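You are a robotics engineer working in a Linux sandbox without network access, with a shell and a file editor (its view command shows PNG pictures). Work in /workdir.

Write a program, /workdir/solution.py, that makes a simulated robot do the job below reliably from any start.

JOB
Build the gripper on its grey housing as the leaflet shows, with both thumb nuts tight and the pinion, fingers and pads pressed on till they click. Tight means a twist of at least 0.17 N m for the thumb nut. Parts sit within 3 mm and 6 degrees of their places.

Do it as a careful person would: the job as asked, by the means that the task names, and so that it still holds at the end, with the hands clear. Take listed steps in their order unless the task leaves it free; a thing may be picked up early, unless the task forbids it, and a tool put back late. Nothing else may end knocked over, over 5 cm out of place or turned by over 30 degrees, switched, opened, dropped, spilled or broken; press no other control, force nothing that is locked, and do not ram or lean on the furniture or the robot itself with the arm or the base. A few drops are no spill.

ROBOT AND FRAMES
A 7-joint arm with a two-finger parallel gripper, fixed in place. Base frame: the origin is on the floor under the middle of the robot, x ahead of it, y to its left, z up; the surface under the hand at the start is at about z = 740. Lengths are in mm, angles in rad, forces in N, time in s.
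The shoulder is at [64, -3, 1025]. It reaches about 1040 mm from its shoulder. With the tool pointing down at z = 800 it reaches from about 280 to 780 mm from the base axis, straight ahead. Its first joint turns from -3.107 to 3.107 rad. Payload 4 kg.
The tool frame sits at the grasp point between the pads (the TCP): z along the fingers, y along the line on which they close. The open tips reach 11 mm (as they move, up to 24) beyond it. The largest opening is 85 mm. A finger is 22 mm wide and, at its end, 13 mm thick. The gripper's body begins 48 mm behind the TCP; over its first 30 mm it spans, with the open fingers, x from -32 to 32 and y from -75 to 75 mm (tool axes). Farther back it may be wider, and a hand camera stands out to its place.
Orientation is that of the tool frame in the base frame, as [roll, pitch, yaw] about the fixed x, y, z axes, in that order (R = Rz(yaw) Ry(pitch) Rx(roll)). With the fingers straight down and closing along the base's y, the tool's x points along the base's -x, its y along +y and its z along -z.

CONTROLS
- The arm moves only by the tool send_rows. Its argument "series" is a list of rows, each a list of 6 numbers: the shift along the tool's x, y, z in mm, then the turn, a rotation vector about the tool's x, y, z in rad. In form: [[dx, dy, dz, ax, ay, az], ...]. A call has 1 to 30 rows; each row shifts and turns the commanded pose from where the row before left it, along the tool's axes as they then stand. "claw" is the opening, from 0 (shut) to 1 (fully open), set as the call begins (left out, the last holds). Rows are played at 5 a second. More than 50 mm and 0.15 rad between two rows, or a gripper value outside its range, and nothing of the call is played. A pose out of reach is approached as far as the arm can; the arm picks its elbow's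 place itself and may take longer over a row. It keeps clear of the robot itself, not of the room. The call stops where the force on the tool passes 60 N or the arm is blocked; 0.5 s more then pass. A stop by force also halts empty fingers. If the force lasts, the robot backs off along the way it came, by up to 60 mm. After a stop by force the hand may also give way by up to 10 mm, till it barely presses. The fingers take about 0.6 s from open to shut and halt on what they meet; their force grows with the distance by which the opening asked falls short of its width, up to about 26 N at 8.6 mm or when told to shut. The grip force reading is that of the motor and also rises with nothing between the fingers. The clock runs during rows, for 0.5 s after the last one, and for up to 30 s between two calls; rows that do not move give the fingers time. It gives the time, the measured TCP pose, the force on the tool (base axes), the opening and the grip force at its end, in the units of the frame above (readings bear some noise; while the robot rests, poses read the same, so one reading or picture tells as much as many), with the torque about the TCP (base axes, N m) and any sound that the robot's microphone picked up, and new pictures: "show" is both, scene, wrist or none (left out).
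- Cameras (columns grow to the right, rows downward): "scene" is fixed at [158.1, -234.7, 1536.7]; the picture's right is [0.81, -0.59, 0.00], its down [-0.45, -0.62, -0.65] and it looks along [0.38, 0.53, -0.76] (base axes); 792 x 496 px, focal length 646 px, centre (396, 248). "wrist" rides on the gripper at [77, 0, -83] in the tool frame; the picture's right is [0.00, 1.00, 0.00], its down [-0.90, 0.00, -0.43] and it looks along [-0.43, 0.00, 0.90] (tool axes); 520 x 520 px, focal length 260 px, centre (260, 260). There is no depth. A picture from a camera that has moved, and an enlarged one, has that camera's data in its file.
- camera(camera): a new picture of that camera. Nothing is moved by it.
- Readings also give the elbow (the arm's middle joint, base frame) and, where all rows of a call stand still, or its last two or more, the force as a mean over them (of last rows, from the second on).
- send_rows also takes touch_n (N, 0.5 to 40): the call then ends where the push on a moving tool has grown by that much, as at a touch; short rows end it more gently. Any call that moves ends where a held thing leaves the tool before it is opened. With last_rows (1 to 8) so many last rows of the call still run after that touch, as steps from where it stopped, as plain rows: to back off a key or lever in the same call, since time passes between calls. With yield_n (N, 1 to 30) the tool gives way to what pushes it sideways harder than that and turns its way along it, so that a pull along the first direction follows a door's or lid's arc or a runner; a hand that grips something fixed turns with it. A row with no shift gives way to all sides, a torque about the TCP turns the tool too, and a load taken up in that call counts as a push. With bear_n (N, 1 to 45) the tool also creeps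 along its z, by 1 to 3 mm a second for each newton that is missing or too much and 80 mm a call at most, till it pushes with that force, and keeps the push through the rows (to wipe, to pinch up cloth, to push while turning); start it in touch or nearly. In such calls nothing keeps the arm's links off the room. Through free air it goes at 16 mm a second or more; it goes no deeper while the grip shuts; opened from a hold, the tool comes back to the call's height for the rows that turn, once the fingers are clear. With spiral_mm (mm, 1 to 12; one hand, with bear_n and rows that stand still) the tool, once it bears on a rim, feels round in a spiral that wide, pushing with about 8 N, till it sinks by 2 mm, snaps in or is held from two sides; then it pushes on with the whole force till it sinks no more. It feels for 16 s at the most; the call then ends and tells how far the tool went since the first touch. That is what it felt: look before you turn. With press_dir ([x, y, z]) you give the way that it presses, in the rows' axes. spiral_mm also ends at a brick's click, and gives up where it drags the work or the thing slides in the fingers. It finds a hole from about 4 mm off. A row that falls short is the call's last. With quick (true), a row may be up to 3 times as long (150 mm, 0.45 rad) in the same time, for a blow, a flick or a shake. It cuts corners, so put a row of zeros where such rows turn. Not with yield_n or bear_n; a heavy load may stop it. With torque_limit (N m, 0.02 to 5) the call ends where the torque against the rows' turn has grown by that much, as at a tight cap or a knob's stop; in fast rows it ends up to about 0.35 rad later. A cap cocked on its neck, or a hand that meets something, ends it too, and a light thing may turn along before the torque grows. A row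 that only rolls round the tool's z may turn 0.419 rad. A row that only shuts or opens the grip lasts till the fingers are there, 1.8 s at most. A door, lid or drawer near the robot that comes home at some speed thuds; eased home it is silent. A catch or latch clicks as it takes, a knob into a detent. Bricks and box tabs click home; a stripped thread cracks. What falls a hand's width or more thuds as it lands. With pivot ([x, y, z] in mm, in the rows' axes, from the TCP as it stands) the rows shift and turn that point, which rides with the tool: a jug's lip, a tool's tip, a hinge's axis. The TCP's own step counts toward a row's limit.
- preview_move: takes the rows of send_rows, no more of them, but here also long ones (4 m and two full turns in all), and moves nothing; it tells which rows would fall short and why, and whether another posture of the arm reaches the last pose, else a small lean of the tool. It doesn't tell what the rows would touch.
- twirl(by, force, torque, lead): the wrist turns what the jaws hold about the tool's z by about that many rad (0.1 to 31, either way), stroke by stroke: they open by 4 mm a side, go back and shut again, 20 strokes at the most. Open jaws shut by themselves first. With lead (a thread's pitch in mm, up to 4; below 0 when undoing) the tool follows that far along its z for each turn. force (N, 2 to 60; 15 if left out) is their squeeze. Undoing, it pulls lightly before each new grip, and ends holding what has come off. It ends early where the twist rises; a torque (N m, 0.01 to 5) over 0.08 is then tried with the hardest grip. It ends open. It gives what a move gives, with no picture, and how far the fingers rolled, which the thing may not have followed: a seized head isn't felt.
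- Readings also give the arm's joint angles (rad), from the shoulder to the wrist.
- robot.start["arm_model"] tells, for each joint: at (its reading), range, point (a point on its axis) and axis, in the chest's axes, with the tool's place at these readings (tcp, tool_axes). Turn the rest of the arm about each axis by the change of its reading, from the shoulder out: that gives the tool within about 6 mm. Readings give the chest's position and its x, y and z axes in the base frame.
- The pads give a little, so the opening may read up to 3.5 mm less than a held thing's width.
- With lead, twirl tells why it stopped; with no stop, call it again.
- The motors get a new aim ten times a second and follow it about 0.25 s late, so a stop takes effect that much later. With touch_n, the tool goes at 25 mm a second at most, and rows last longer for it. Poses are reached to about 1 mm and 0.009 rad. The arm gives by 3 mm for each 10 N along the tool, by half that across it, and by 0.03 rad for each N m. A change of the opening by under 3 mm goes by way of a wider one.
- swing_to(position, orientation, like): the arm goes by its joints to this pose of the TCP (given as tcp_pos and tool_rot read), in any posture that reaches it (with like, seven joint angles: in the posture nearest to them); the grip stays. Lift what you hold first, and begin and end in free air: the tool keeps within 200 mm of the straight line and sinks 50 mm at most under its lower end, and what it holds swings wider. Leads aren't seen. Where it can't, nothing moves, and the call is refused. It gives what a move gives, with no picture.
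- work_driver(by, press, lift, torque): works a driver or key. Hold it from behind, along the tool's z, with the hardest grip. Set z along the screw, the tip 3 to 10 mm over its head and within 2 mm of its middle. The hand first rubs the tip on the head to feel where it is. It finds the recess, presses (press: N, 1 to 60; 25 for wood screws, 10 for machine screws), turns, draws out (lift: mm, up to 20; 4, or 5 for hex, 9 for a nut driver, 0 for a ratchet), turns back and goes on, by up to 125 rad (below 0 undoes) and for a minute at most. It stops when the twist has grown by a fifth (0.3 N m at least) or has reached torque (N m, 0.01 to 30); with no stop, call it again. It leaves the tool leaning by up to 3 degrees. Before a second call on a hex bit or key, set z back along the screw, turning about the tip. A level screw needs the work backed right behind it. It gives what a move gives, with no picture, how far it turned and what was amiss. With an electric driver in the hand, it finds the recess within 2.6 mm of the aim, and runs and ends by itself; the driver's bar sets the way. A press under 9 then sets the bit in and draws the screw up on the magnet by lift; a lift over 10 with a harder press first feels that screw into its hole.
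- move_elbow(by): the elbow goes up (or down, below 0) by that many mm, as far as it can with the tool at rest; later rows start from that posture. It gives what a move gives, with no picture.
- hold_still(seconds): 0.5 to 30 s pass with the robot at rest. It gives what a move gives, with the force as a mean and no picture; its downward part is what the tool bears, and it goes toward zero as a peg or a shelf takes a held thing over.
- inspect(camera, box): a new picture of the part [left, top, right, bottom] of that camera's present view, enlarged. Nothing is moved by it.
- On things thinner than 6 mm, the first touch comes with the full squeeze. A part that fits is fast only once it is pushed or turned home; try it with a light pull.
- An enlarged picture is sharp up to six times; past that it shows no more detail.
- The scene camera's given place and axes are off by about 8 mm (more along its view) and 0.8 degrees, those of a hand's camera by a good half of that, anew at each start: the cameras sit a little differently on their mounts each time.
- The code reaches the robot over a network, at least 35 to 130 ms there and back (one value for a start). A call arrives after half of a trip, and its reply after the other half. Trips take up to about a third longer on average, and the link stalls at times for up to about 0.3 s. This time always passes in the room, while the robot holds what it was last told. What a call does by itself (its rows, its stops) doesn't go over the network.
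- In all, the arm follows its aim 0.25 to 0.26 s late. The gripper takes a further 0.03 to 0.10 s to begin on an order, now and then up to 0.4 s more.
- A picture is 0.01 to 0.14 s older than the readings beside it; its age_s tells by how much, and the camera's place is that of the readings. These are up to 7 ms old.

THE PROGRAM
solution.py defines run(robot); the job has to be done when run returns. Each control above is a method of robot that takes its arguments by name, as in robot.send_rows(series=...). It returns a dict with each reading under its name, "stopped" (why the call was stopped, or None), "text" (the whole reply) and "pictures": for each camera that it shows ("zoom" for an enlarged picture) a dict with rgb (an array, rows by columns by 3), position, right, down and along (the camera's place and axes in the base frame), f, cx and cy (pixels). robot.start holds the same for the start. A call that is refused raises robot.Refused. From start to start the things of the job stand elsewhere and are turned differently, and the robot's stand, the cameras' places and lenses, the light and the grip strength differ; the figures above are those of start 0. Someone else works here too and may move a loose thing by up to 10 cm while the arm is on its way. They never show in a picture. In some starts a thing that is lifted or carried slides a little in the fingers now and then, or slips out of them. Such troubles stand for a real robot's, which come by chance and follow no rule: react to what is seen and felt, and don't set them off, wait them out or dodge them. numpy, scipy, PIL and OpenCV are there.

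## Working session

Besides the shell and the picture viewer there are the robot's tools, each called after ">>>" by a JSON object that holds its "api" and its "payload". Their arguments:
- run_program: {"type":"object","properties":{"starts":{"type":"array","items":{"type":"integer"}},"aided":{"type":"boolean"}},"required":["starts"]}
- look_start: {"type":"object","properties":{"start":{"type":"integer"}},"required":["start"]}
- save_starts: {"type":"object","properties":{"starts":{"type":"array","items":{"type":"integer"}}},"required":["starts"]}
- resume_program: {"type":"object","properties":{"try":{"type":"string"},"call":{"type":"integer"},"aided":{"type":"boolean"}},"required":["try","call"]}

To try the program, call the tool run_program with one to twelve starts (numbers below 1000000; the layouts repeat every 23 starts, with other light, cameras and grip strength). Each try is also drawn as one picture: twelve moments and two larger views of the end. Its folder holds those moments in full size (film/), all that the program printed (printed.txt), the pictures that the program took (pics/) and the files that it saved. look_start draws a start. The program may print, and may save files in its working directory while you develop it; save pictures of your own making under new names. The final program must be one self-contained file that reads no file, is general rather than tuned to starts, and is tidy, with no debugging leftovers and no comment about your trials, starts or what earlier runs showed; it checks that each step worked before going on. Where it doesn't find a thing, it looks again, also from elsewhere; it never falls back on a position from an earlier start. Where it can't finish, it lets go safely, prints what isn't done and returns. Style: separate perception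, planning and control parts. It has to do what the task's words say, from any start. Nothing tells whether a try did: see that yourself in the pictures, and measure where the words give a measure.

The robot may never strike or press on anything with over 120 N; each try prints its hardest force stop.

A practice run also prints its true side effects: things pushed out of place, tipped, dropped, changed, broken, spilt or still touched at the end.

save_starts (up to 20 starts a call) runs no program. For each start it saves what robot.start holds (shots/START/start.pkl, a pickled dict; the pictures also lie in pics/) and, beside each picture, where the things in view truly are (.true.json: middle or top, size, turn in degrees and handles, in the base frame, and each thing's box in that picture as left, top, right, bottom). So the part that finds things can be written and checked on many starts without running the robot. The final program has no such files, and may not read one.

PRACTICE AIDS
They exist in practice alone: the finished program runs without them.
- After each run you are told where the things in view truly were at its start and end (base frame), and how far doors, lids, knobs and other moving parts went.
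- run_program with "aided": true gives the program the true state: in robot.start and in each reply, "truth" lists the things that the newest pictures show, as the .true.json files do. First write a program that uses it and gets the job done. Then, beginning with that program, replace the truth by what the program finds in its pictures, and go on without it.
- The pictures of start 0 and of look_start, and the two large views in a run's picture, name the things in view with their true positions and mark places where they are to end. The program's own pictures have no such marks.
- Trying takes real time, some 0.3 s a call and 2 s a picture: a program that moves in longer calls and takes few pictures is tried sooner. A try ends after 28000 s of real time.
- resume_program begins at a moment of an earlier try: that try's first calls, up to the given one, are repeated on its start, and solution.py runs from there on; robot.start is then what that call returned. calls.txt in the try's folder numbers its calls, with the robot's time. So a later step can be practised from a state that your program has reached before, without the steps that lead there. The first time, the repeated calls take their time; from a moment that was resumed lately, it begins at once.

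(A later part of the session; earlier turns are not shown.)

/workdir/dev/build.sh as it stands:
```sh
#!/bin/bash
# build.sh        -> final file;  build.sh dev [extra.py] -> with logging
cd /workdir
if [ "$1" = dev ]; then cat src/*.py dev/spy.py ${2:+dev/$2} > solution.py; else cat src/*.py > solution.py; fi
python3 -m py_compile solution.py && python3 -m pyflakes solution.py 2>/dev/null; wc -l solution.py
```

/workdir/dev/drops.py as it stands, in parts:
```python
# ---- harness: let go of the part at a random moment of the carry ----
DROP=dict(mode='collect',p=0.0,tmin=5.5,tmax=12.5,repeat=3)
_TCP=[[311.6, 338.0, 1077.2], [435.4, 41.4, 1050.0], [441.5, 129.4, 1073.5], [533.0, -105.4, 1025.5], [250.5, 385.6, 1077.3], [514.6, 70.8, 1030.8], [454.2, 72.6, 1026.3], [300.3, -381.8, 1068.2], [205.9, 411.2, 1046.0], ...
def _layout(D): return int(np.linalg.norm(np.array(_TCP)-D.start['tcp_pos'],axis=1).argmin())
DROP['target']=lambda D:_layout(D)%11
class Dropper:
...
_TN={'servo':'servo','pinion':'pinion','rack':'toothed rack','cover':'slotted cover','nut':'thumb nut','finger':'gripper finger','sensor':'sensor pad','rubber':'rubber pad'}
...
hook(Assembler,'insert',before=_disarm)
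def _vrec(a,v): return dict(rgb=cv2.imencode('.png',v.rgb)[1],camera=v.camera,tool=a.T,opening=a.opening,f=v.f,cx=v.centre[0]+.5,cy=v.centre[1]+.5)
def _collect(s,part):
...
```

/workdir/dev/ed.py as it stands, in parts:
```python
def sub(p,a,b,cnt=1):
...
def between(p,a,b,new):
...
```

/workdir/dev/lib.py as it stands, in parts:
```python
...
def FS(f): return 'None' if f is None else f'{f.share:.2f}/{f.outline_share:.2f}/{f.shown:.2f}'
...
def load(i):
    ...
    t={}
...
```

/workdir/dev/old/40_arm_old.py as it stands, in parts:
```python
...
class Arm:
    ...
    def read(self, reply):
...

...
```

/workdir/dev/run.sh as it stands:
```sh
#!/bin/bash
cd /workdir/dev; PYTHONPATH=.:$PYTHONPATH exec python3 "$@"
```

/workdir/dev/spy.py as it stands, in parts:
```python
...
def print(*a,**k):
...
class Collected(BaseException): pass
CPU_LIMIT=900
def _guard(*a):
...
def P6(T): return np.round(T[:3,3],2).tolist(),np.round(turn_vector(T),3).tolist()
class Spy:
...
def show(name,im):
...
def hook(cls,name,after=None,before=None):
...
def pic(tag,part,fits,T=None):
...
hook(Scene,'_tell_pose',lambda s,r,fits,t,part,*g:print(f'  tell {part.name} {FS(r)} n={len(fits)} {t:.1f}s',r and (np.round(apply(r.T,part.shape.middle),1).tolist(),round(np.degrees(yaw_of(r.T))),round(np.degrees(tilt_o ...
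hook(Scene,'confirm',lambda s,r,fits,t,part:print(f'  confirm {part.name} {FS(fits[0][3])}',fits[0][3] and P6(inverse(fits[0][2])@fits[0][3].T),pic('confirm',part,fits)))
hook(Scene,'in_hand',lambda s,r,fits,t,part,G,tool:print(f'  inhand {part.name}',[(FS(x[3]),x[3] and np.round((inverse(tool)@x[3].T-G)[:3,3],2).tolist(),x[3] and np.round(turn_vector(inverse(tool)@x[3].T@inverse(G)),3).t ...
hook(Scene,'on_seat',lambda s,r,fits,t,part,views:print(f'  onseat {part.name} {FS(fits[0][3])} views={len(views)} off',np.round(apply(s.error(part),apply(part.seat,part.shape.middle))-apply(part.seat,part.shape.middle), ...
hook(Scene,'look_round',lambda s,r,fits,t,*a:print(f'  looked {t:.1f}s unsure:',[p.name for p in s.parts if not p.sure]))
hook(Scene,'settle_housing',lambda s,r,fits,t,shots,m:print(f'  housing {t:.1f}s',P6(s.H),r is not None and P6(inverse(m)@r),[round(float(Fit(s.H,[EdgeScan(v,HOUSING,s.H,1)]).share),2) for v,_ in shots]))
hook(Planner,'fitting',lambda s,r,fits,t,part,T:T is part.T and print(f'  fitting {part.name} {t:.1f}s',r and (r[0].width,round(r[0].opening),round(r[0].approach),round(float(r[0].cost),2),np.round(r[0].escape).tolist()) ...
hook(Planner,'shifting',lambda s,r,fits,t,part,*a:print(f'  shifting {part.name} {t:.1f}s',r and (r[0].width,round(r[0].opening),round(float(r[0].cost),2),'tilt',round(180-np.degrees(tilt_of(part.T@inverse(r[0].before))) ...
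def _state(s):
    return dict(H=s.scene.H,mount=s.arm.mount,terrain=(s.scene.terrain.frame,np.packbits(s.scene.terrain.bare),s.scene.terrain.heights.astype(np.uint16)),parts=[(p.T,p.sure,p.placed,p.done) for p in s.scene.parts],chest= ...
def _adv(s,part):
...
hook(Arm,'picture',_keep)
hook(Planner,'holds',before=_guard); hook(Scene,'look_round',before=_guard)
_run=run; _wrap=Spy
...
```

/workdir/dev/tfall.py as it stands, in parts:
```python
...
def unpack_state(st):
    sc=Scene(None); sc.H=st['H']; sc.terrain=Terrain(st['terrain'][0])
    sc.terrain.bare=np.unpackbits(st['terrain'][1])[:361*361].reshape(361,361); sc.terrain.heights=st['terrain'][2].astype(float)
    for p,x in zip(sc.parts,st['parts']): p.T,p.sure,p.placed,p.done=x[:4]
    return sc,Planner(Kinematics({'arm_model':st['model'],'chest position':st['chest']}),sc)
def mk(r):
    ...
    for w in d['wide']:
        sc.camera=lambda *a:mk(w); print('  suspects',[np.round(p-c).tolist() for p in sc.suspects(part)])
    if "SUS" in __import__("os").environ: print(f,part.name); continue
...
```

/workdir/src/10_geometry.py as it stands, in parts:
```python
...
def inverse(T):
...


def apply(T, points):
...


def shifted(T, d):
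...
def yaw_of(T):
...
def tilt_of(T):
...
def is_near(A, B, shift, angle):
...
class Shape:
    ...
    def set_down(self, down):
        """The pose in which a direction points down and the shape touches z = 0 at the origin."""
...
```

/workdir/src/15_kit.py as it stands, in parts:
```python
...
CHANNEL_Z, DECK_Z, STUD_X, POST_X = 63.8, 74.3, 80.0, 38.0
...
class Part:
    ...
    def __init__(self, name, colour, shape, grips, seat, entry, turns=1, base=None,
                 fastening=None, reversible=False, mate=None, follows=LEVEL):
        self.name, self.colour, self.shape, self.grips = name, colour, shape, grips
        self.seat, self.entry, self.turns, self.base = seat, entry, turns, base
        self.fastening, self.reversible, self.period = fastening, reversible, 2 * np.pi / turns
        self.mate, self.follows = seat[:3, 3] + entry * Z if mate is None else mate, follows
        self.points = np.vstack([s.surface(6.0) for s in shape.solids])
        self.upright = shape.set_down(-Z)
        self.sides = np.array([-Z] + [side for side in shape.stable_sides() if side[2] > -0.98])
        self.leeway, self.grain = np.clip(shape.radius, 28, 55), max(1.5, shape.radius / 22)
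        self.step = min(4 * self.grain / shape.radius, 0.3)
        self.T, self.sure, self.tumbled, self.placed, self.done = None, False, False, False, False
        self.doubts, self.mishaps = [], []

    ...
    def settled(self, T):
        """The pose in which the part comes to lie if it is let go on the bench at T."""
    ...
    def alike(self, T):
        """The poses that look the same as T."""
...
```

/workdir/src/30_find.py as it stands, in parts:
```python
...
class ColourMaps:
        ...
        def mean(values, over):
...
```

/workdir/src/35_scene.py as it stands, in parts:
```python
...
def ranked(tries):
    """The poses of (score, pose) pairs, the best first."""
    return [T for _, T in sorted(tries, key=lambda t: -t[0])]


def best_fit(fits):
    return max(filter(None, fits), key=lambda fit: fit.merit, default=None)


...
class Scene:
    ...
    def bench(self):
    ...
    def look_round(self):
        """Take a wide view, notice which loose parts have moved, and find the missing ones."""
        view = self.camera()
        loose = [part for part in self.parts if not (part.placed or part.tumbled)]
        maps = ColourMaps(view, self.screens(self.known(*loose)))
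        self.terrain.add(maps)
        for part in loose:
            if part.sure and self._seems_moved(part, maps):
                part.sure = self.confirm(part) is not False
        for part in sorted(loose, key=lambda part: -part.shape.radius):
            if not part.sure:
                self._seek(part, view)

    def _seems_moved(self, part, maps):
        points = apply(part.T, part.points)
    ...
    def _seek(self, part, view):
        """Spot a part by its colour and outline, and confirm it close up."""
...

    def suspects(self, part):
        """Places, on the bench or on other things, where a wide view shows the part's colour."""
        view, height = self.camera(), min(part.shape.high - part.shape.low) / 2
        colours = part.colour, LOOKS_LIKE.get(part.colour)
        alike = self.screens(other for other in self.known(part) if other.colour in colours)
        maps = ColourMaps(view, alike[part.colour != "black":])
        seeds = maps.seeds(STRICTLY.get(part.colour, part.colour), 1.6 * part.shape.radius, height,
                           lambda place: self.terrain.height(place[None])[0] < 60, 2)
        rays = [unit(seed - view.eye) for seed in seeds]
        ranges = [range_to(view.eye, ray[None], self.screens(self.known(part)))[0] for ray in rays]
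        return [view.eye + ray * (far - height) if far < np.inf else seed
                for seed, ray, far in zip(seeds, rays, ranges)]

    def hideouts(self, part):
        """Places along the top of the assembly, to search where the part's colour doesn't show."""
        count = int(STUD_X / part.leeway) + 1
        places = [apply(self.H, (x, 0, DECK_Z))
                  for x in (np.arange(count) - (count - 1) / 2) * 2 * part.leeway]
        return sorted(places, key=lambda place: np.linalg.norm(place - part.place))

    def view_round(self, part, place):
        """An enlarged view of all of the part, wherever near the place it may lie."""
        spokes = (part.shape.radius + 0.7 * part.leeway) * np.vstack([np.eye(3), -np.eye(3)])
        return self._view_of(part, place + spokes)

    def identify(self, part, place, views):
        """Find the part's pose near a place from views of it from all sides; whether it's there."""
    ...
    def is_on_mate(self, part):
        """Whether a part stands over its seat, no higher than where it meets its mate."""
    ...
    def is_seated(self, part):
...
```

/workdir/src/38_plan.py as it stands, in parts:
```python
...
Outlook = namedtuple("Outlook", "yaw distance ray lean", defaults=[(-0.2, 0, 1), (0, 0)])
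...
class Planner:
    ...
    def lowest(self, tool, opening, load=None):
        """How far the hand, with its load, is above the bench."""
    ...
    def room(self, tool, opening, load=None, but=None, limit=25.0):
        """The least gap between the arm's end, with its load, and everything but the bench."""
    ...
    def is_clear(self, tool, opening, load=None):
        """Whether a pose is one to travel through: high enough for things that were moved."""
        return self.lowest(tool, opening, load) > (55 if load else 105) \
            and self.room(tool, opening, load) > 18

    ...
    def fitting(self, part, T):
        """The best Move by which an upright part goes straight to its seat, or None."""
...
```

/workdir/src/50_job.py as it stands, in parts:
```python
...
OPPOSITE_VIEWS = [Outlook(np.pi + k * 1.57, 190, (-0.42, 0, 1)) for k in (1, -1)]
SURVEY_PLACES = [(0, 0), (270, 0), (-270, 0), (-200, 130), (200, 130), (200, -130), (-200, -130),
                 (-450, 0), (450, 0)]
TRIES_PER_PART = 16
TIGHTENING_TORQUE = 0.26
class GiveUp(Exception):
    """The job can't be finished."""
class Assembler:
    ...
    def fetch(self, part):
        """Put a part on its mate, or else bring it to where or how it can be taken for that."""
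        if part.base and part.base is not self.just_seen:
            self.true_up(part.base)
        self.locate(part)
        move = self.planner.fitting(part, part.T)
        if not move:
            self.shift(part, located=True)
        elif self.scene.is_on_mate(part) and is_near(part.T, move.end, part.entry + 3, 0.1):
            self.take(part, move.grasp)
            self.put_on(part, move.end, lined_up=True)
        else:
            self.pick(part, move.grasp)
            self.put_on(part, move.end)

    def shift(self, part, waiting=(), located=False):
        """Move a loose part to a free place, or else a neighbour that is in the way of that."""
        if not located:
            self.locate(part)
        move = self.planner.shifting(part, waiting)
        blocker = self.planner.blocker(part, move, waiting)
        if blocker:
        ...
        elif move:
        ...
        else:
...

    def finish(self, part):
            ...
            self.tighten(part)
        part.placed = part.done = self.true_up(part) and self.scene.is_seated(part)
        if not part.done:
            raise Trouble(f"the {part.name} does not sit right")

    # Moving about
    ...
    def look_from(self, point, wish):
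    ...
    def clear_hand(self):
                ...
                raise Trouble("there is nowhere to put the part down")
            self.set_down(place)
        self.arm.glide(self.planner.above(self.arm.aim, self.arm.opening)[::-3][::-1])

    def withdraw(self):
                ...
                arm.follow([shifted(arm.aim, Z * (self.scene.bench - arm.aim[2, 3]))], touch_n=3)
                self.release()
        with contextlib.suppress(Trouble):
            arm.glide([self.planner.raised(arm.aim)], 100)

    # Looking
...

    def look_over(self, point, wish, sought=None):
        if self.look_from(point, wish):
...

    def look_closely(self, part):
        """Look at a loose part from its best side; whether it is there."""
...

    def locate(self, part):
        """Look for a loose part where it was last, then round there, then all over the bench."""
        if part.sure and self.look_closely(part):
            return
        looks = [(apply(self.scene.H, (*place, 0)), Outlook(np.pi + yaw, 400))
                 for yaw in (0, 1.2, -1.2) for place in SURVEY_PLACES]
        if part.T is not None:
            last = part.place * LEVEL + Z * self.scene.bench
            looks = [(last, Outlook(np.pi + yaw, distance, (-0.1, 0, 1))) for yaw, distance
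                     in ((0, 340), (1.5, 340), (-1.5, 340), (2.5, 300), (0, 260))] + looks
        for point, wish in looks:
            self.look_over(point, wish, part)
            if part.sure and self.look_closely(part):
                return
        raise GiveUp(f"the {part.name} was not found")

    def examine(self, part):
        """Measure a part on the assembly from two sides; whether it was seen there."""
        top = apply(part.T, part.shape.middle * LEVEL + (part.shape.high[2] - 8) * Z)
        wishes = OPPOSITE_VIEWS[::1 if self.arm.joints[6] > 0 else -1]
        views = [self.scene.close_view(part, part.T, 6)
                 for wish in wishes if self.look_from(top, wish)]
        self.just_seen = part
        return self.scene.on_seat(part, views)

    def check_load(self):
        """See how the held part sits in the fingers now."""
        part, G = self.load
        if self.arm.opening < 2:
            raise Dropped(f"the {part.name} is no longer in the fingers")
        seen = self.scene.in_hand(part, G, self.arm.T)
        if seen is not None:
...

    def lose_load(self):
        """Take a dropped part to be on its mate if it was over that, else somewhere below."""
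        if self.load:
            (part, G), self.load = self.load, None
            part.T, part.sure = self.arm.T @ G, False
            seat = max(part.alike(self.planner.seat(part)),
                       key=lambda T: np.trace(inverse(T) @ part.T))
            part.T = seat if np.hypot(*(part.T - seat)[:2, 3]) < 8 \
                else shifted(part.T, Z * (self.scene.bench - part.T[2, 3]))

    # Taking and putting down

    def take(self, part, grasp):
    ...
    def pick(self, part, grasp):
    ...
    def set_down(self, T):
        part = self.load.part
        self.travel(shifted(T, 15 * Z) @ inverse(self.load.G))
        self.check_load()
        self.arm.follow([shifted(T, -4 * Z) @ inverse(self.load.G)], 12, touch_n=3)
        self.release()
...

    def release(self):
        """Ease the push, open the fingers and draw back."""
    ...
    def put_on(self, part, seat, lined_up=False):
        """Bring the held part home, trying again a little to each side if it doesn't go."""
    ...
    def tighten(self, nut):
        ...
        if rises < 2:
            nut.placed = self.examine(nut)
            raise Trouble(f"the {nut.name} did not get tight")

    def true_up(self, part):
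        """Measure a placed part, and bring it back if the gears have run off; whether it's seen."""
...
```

```bash
cd /workdir/dev; cat > /tmp/e.py <<'EOF'
from ed import *
sub(K,'np.clip(shape.radius, 28, 55)','np.clip(shape.radius, 28, 70)')
sub(S,'''            if not part.sure:
                self._seek(part, view)
''','''            if not part.sure:
                self._seek(part, view)
        return view
''')
sub(S,'''"""Take a wide view, notice which loose parts have moved, and find the missing ones."""''','''"""Take a wide view, notice in it which loose parts have moved, and find missing ones."""''')
sub(S,'def suspects(self, part):','def suspects(self, part, view):')
sub(S,'view, height = self.camera(), min(part.shape.high - part.shape.low) / 2','height = min(part.shape.high - part.shape.low) / 2')
between(S,'    def hideouts(','    def view_round','''    def hideouts(self, part, last):
        """Places along the top of the assembly, to search where the part's colour doesn't show."""
        count = int(STUD_X / part.leeway) + 1
        places = [apply(self.H, (x, 0, DECK_Z))
                  for x in (np.arange(count) - (count - 1) / 2) * 2 * part.leeway]
        return sorted(places, key=lambda place: np.linalg.norm(place - last))

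''')
sub(S,'''def best_fit(fits):''','''def voted(places, radius, centre):
    """The middles of groups of places, the largest and the nearest to a centre first."""
    groups = [[other for other in places if np.linalg.norm(other - place) < radius]
              for place in places]
    return ranked((len(group) - np.linalg.norm(group[0] - centre) / 120, np.mean(group, axis=0))
                  for group in groups)


def best_fit(fits):''')
sub(S,'"""The poses of (score, pose) pairs, the best first."""','"""The things of (score, thing) pairs, the best first."""')
sub(S,'return [T for _, T in sorted(tries','return [thing for _, thing in sorted(tries')
sub(P,'''        return self.lowest(tool, opening, load) > (55 if load else 105) \\
            and self.room(tool, opening, load) > 18
''','''        berth = 55 if any(part.tumbled and not part.sure for part in self.scene.parts) else 18
        return self.lowest(tool, opening, load) > (55 if load else 105) \\
            and self.room(tool, opening, load, limit=berth) >= berth
''')
sub(P,'''"""Whether a pose is one to travel through: high enough for things that were moved."""''','''"""Whether a pose is one to travel through: clear even of things that moved or fell."""''')
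sub(J,'''SURVEY_PLACES =''','''ROUND_VIEWS = [(0, (-0.05, 0, 1))] + [(yaw, (-0.42, 0, 1)) for yaw in (0, 1.9, -1.9)]
SURVEY_PLACES =''')
sub(J,'TRIES_PER_PART = 16','TRIES_PER_PART, PLACES_TO_SEARCH = 16, 14')
between(J,'        self.locate(part)\n        move = self.planner.fitting','    def shift(','''        self.locate(part)
        on_mate = self.scene.is_on_mate(part)
        if on_mate and not part.fastening and self.scene.is_seated(part):
            part.placed = True
            return
        move = self.planner.fitting(part, part.T)
        if not move:
            self.shift(part, located=True)
        elif on_mate and is_near(part.T, move.end, part.entry + 3, 0.1):
            self.take(part, move.grasp)
            self.put_on(part, move.end, lined_up=True)
        else:
            self.pick(part, move.grasp)
            self.put_on(part, move.end)

''')
sub(J,'''        part.placed = part.done = self.true_up(part) and self.scene.is_seated(part)
        if not part.done:
''','''        part.placed = part.done = self.true_up(part) and self.scene.is_seated(part)
        part.tumbled = not part.done
        if not part.done:
''')
sub(J,'''            self.set_down(place)
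''','''            part = self.load.part
            self.set_down(place)
            part.sure, part.tumbled = False, True
''')
between(J,'    def look_over(','    def look_closely','''    def look_over(self, point, wish):
        """A wide view of a point, after noting what it shows; None if there is none to be had."""
        return self.scene.look_round() if self.look_from(point, wish) else None

''')
between(J,'    def locate(','    def examine(','''    def locate(self, part):
        """Look for a loose part where it was last, then round there, then all over the bench."""
        scene, tried = self.scene, []
        if part.sure and self.look_closely(part):
            return
        last = apply(scene.H, DECK_Z * Z) if part.T is None else part.place
        for point in [last] + [apply(scene.H, (*place, 0)) for place in SURVEY_PLACES]:
            suspects = [last] * (point is last)
            for yaw in (0, 1.5, -1.5):
                view = self.look_over(point, Outlook(np.pi + yaw, 340, (-0.25, 0, 1)))
                if part.sure and self.look_closely(part):
                    return
                suspects += scene.suspects(part, view) if view else []
            places = [place for place in voted(suspects, part.leeway, point)
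                      if np.linalg.norm(place - point) < 220]
            for place in places + scene.hideouts(part, last):
                if len(tried) < PLACES_TO_SEARCH and not any(
                        np.linalg.norm(place - other) < 0.6 * part.leeway for other in tried):
                    tried.append(place)
                    if self.look_all_round(part, place):
                        return
        raise GiveUp(f"the {part.name} was not found")

    def look_all_round(self, part, place):
        """Whether the part lies near a place, in any way."""
        wishes = [Outlook(np.pi + yaw, 200 + part.shape.radius, ray) for yaw, ray in ROUND_VIEWS]
        views = [self.scene.view_round(part, place)
                 for wish in wishes if self.look_from(place, wish)]
        return len(views) > 1 and self.scene.identify(part, place, views)

''')
between(J,'    def lose_load(','    # Taking and putting','''    def lose_load(self):
        """Take a dropped part to be on its mate if it was over that, else somewhere below."""
        if self.load:
            (part, G), self.load = self.load, None
            part.T, part.sure, part.tumbled = self.arm.T @ G, False, True
            seat = max(part.alike(self.planner.seat(part)),
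                       key=lambda T: np.trace(inverse(T) @ part.T))
            part.T = seat if np.hypot(*(part.T - seat)[:2, 3]) < 8 \\
                else shifted(part.T, Z * (self.scene.bench - part.T[2, 3]))

''')
sub(J,'''        self.release()
        part.T = T
''','''        self.release()
        part.T = part.settled(T)
        part.tumbled = tilt_of(part.T) > 0.05
''')
sub(J,'''            nut.placed = self.examine(nut)
''','''            nut.placed, nut.tumbled = self.examine(nut), True
''')
EOF
./run.sh /tmp/e.py
python3 - <<'EOF'
s=open('spy.py').read()
s=s.replace("lambda s,r,fits,t,part:print(f'  confirm {part.name} {FS(fits[0][3])}',fits[0][3] and P6(inverse(fits[0][2])@fits[0][3].T),pic('confirm',part,fits)))","lambda s,r,fits,t,part:print(f'  confirm {part.name} {r}',fits[0][3] and P6(inverse(fits[0][2])@fits[0][3].T)))")
s=s.replace("hook(Scene,'look_round',lambda","""hook(Scene,'identify',lambda s,r,fits,t,part,place,views:print(f'  identify {part.name} {r} at',np.round(place).tolist(),f'views={len(views)} n={len(fits)} {t:.0f}s',FS(best_fit(x[3] for x in fits)),r and (np.round(part.place,1).tolist(),round(np.degrees(yaw_of(part.T))),round(np.degrees(tilt_of(part.T))),bool(part.tumbled)),pic('ident',part,fits,part.T if r else None)))
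hook(Scene,'suspects',lambda s,r,fits,t,part,view:print(f'  suspects {part.name}',np.round(r).tolist()))
hook(Scene,'look_round',lambda""",1)
s=s.replace("(p.T,p.sure,p.placed,p.done)","(p.T,p.sure,p.placed,p.done,p.tumbled)").replace("CPU_LIMIT=900","CPU_LIMIT=1500")
s=s.replace("hook(Planner,'holds',before=_guard);","hook(Planner,'holds',before=_guard); hook(Scene,'identify',before=_guard);")
s=s.replace("'esc',np.round(r[0].escape).tolist(),P6(r[1])","'esc',np.round(r[0].escape).tolist(),'let',round(np.degrees(tilt_of(r[1]))),np.round(r[1][:3,3]).tolist()")
open('spy.py','w').write(s)
s=open('lib.py').read()
s=s.replace("p.T,p.sure,p.placed,p.done=x\n","p.T,p.sure,p.placed,p.done,p.tumbled=(*x,False)[:5]\n")
open('lib.py','w').write(s)
s=open('tfall.py').read()
s=s.replace("sc.suspects(part)","sc.suspects(part,mk(w))")
open('tfall.py','w').write(s)
s=open('drops.py').read()
i=s.index("def _vrec"); 
s=s[:i]+'''def _truth(s,r,fits,t,part,place):
    D=s.robot.r; name=[v for k,v in _TN.items() if k in part.name][0]
    print('  HARNESS truth',[(x['centre'],x['yaw'],x['tilt'],np.round(apply(inverse(s.scene.H),x['centre'])).tolist()) for x in D.truth if x['name']==name])
hook(Assembler,'look_all_round',_truth)
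def _real(s): s.robot.r.at=None
hook(Assembler,'lose_load',before=_real)
def _stop(s,r,fits,t,part):
    if DROP['mode']=='stop' and part.done and s.scene.parts.index(part)>=DROP['last'](s.robot.r): raise Collected
hook(Assembler,'finish',_stop)
_wrap=lambda r:Spy(Dropper(r))
'''
s=s.replace("DROP=dict(mode='collect',p=0.0,tmin=5.5,tmax=12.5,repeat=3)","DROP=dict(mode='stop',p=0.45,tmin=4,tmax=12.5,repeat=1,seed=1,last=lambda D:4)")
s=s.replace("lambda D:_layout(D)%11","lambda D:_layout(D)%5")
open('drops.py','w').write(s)
EOF
./build.sh dev drops.py
```

```text
2416 solution.py
```

>>> {"api": "run_program", "payload": {"starts": [0,2,3,6], "aided": true}}

```text
start 0: the program ran to its end; ended at 545 s after 232 calls; force stops 0; side effects: none; picture: runs/027_start0/film.png
truly, at the start (base frame, mm): servo middle [670.0, 104.0, 764.0], turned 35.0 degrees; slotted cover middle [407.0, 291.0, 744.0], turned -11.0 degrees; toothed rack middle [542.0, 411.0, 757.0], turned 92.0 degrees; toothed rack middle [443.0, 130.0, 757.0], turned -150.0 degrees; pinion middle [655.0, 439.0, 749.0], turned 7.0 degrees; gripper finger middle [417.0, 553.0, 783.0], turned -137.0 degrees; rubber pad middle [479.0, 476.0, 752.0], turned -86.0 degrees; thumb nut middle [655.0, -7.0, 747.0], turned -10.0 degrees; gripper finger middle [518.0, 35.0, 783.0], turned 54.0 degrees; sensor pad middle [575.0, -100.0, 752.0], turned 160.0 degrees; thumb nut middle [610.0, 94.0, 747.0], turned 4.0 degrees
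truly, at the end (base frame, mm): servo middle [572.0, 230.0, 790.0], turned -91.0 degrees; slotted cover middle [573.0, 221.0, 819.0], turned 90.0 degrees; toothed rack middle [562.0, 220.0, 821.0], turned -90.0 degrees; toothed rack middle [582.0, 219.0, 821.0], turned 90.0 degrees; pinion middle [572.0, 220.0, 816.0], turned -40.0 degrees; gripper finger middle [417.0, 553.0, 783.0], turned -137.0 degrees; rubber pad middle [479.0, 476.0, 752.0], turned -86.0 degrees; thumb nut middle [655.0, -7.0, 747.0], turned -10.0 degrees; gripper finger middle [518.0, 35.0, 783.0], turned 54.0 degrees; sensor pad middle [575.0, -100.0, 752.0], turned 160.0 degrees; thumb nut middle [610.0, 94.0, 747.0], turned 4.0 degrees; leaflet middle [875.0, 290.0, 873.0], turned -88.0 degrees
Not done: thumb nut at the blue end, thumb nut at the red end, blue finger, red finger, sensor pad, rubber pad
cpu 124

start 2: the program ran to its end; ended at 577 s after 247 calls; force stops 0; side effects: none; picture: runs/027_start2/film.png
truly, at the start (base frame, mm): servo middle [571.0, 263.0, 764.0], turned 10.0 degrees; slotted cover middle [665.0, 106.0, 744.0], turned 119.0 degrees; toothed rack middle [427.0, 193.0, 757.0], turned -79.0 degrees; toothed rack middle [608.0, -74.0, 757.0], turned 126.0 degrees; pinion middle [630.0, 320.0, 749.0], turned 64.0 degrees; gripper finger middle [350.0, 170.0, 783.0], turned 3.0 degrees; rubber pad middle [472.0, 463.0, 752.0], turned 132.0 degrees; thumb nut middle [491.0, -139.0, 747.0], turned 71.0 degrees; gripper finger middle [320.0, 90.0, 783.0], turned 69.0 degrees; sensor pad middle [390.0, -8.0, 752.0], turned -8.0 degrees; thumb nut middle [720.0, -31.0, 747.0], turned -77.0 degrees
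truly, at the end (base frame, mm): servo middle [522.0, 130.0, 790.0], turned -90.0 degrees; slotted cover middle [522.0, 120.0, 819.0], turned 90.0 degrees; toothed rack middle [511.0, 120.0, 821.0], turned -90.0 degrees; toothed rack middle [532.0, 121.0, 821.0], turned 90.0 degrees; pinion middle [522.0, 121.0, 816.0], turned 38.0 degrees; gripper finger middle [350.0, 170.0, 783.0], turned 3.0 degrees; rubber pad middle [472.0, 463.0, 752.0], turned 132.0 degrees; thumb nut middle [491.0, -139.0, 747.0], turned 71.0 degrees; gripper finger middle [320.0, 90.0, 783.0], turned 69.0 degrees; sensor pad middle [390.0, -8.0, 752.0], turned -8.0 degrees; thumb nut middle [720.0, -31.0, 747.0], turned -77.0 degrees; leaflet middle [862.0, 91.0, 873.0], turned -92.0 degrees
Not done: thumb nut at the blue end, thumb nut at the red end, blue finger, red finger, sensor pad, rubber pad
cpu 119

start 3: the program ran to its end; ended at 817 s after 311 calls; force stops 0; side effects: none; picture: runs/027_start3/film.png
truly, at the start (base frame, mm): servo middle [423.0, 500.0, 764.0], turned 45.0 degrees; slotted cover middle [632.0, 248.0, 744.0], turned -92.0 degrees; toothed rack middle [661.0, 417.0, 757.0], turned 26.0 degrees; toothed rack middle [459.0, 99.0, 757.0], turned -44.0 degrees; pinion middle [527.0, 494.0, 749.0], turned 90.0 degrees; gripper finger middle [589.0, 590.0, 783.0], turned 88.0 degrees; rubber pad middle [700.0, 212.0, 752.0], turned 3.0 degrees; thumb nut middle [641.0, 100.0, 747.0], turned -14.0 degrees; gripper finger middle [513.0, 414.0, 783.0], turned 109.0 degrees; sensor pad middle [545.0, 124.0, 752.0], turned 159.0 degrees; thumb nut middle [392.0, 244.0, 747.0], turned 14.0 degrees
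truly, at the end (base frame, mm): servo middle [522.0, 280.0, 790.0], turned -89.0 degrees; slotted cover middle [523.0, 270.0, 819.0], turned -90.0 degrees; toothed rack middle [511.0, 270.0, 821.0], turned -90.0 degrees; toothed rack middle [532.0, 269.0, 821.0], turned 90.0 degrees; pinion middle [522.0, 270.0, 816.0], turned 63.0 degrees; gripper finger middle [589.0, 590.0, 783.0], turned 88.0 degrees; rubber pad middle [700.0, 212.0, 752.0], turned 3.0 degrees; thumb nut middle [641.0, 100.0, 747.0], turned -14.0 degrees; gripper finger middle [513.0, 414.0, 783.0], turned 109.0 degrees; sensor pad middle [545.0, 124.0, 752.0], turned 159.0 degrees; thumb nut middle [392.0, 244.0, 747.0], turned 14.0 degrees; leaflet middle [862.0, 301.0, 873.0], turned -89.0 degrees
Not done: thumb nut at the blue end, thumb nut at the red end, blue finger, red finger, sensor pad, rubber pad
cpu 179

start 6: the program ran to its end; ended at 1692 s after 487 calls; force stops 0; side effects: none; picture: runs/027_start6/film.png
truly, at the start (base frame, mm): servo middle [586.0, -168.0, 764.0], turned 44.0 degrees; slotted cover middle [623.0, -441.0, 744.0], turned 45.0 degrees; toothed rack middle [466.0, -148.0, 757.0], turned 178.0 degrees; toothed rack middle [625.0, -326.0, 757.0], turned 24.0 degrees; pinion middle [886.0, -163.0, 749.0], turned 113.0 degrees; gripper finger middle [686.0, -220.0, 783.0], turned -42.0 degrees; rubber pad middle [536.0, -193.0, 752.0], turned -43.0 degrees; gripper finger middle [411.0, -517.0, 783.0], turned -133.0 degrees; sensor pad middle [352.0, -274.0, 752.0], turned 102.0 degrees; thumb nut middle [483.0, -580.0, 747.0], turned -111.0 degrees
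truly, at the end (base frame, mm): servo middle [531.0, -277.0, 790.0], turned -135.0 degrees; slotted cover middle [623.0, -441.0, 744.0], turned 45.0 degrees; toothed rack middle [520.0, -252.0, 781.0], turned 119.0 degrees; toothed rack middle [533.0, -292.0, 821.0], turned 45.0 degrees; pinion middle [524.0, -284.0, 816.0], turned 72.0 degrees; gripper finger middle [686.0, -220.0, 783.0], turned -42.0 degrees; rubber pad middle [613.0, -111.0, 752.0], turned -22.0 degrees; thumb nut middle [426.0, -387.0, 747.0], turned -111.0 degrees; gripper finger middle [411.0, -517.0, 783.0], turned -133.0 degrees; sensor pad middle [352.0, -274.0, 752.0], turned 102.0 degrees; thumb nut middle [483.0, -580.0, 747.0], turned -111.0 degrees; leaflet middle [726.0, -554.0, 873.0], turned -137.0 degrees
Stopped: the red rack could not be fitted.
Not done: red rack, cover, thumb nut at the blue end, thumb nut at the red end, blue finger, red finger, sensor pad, rubber pad
cpu 775
```

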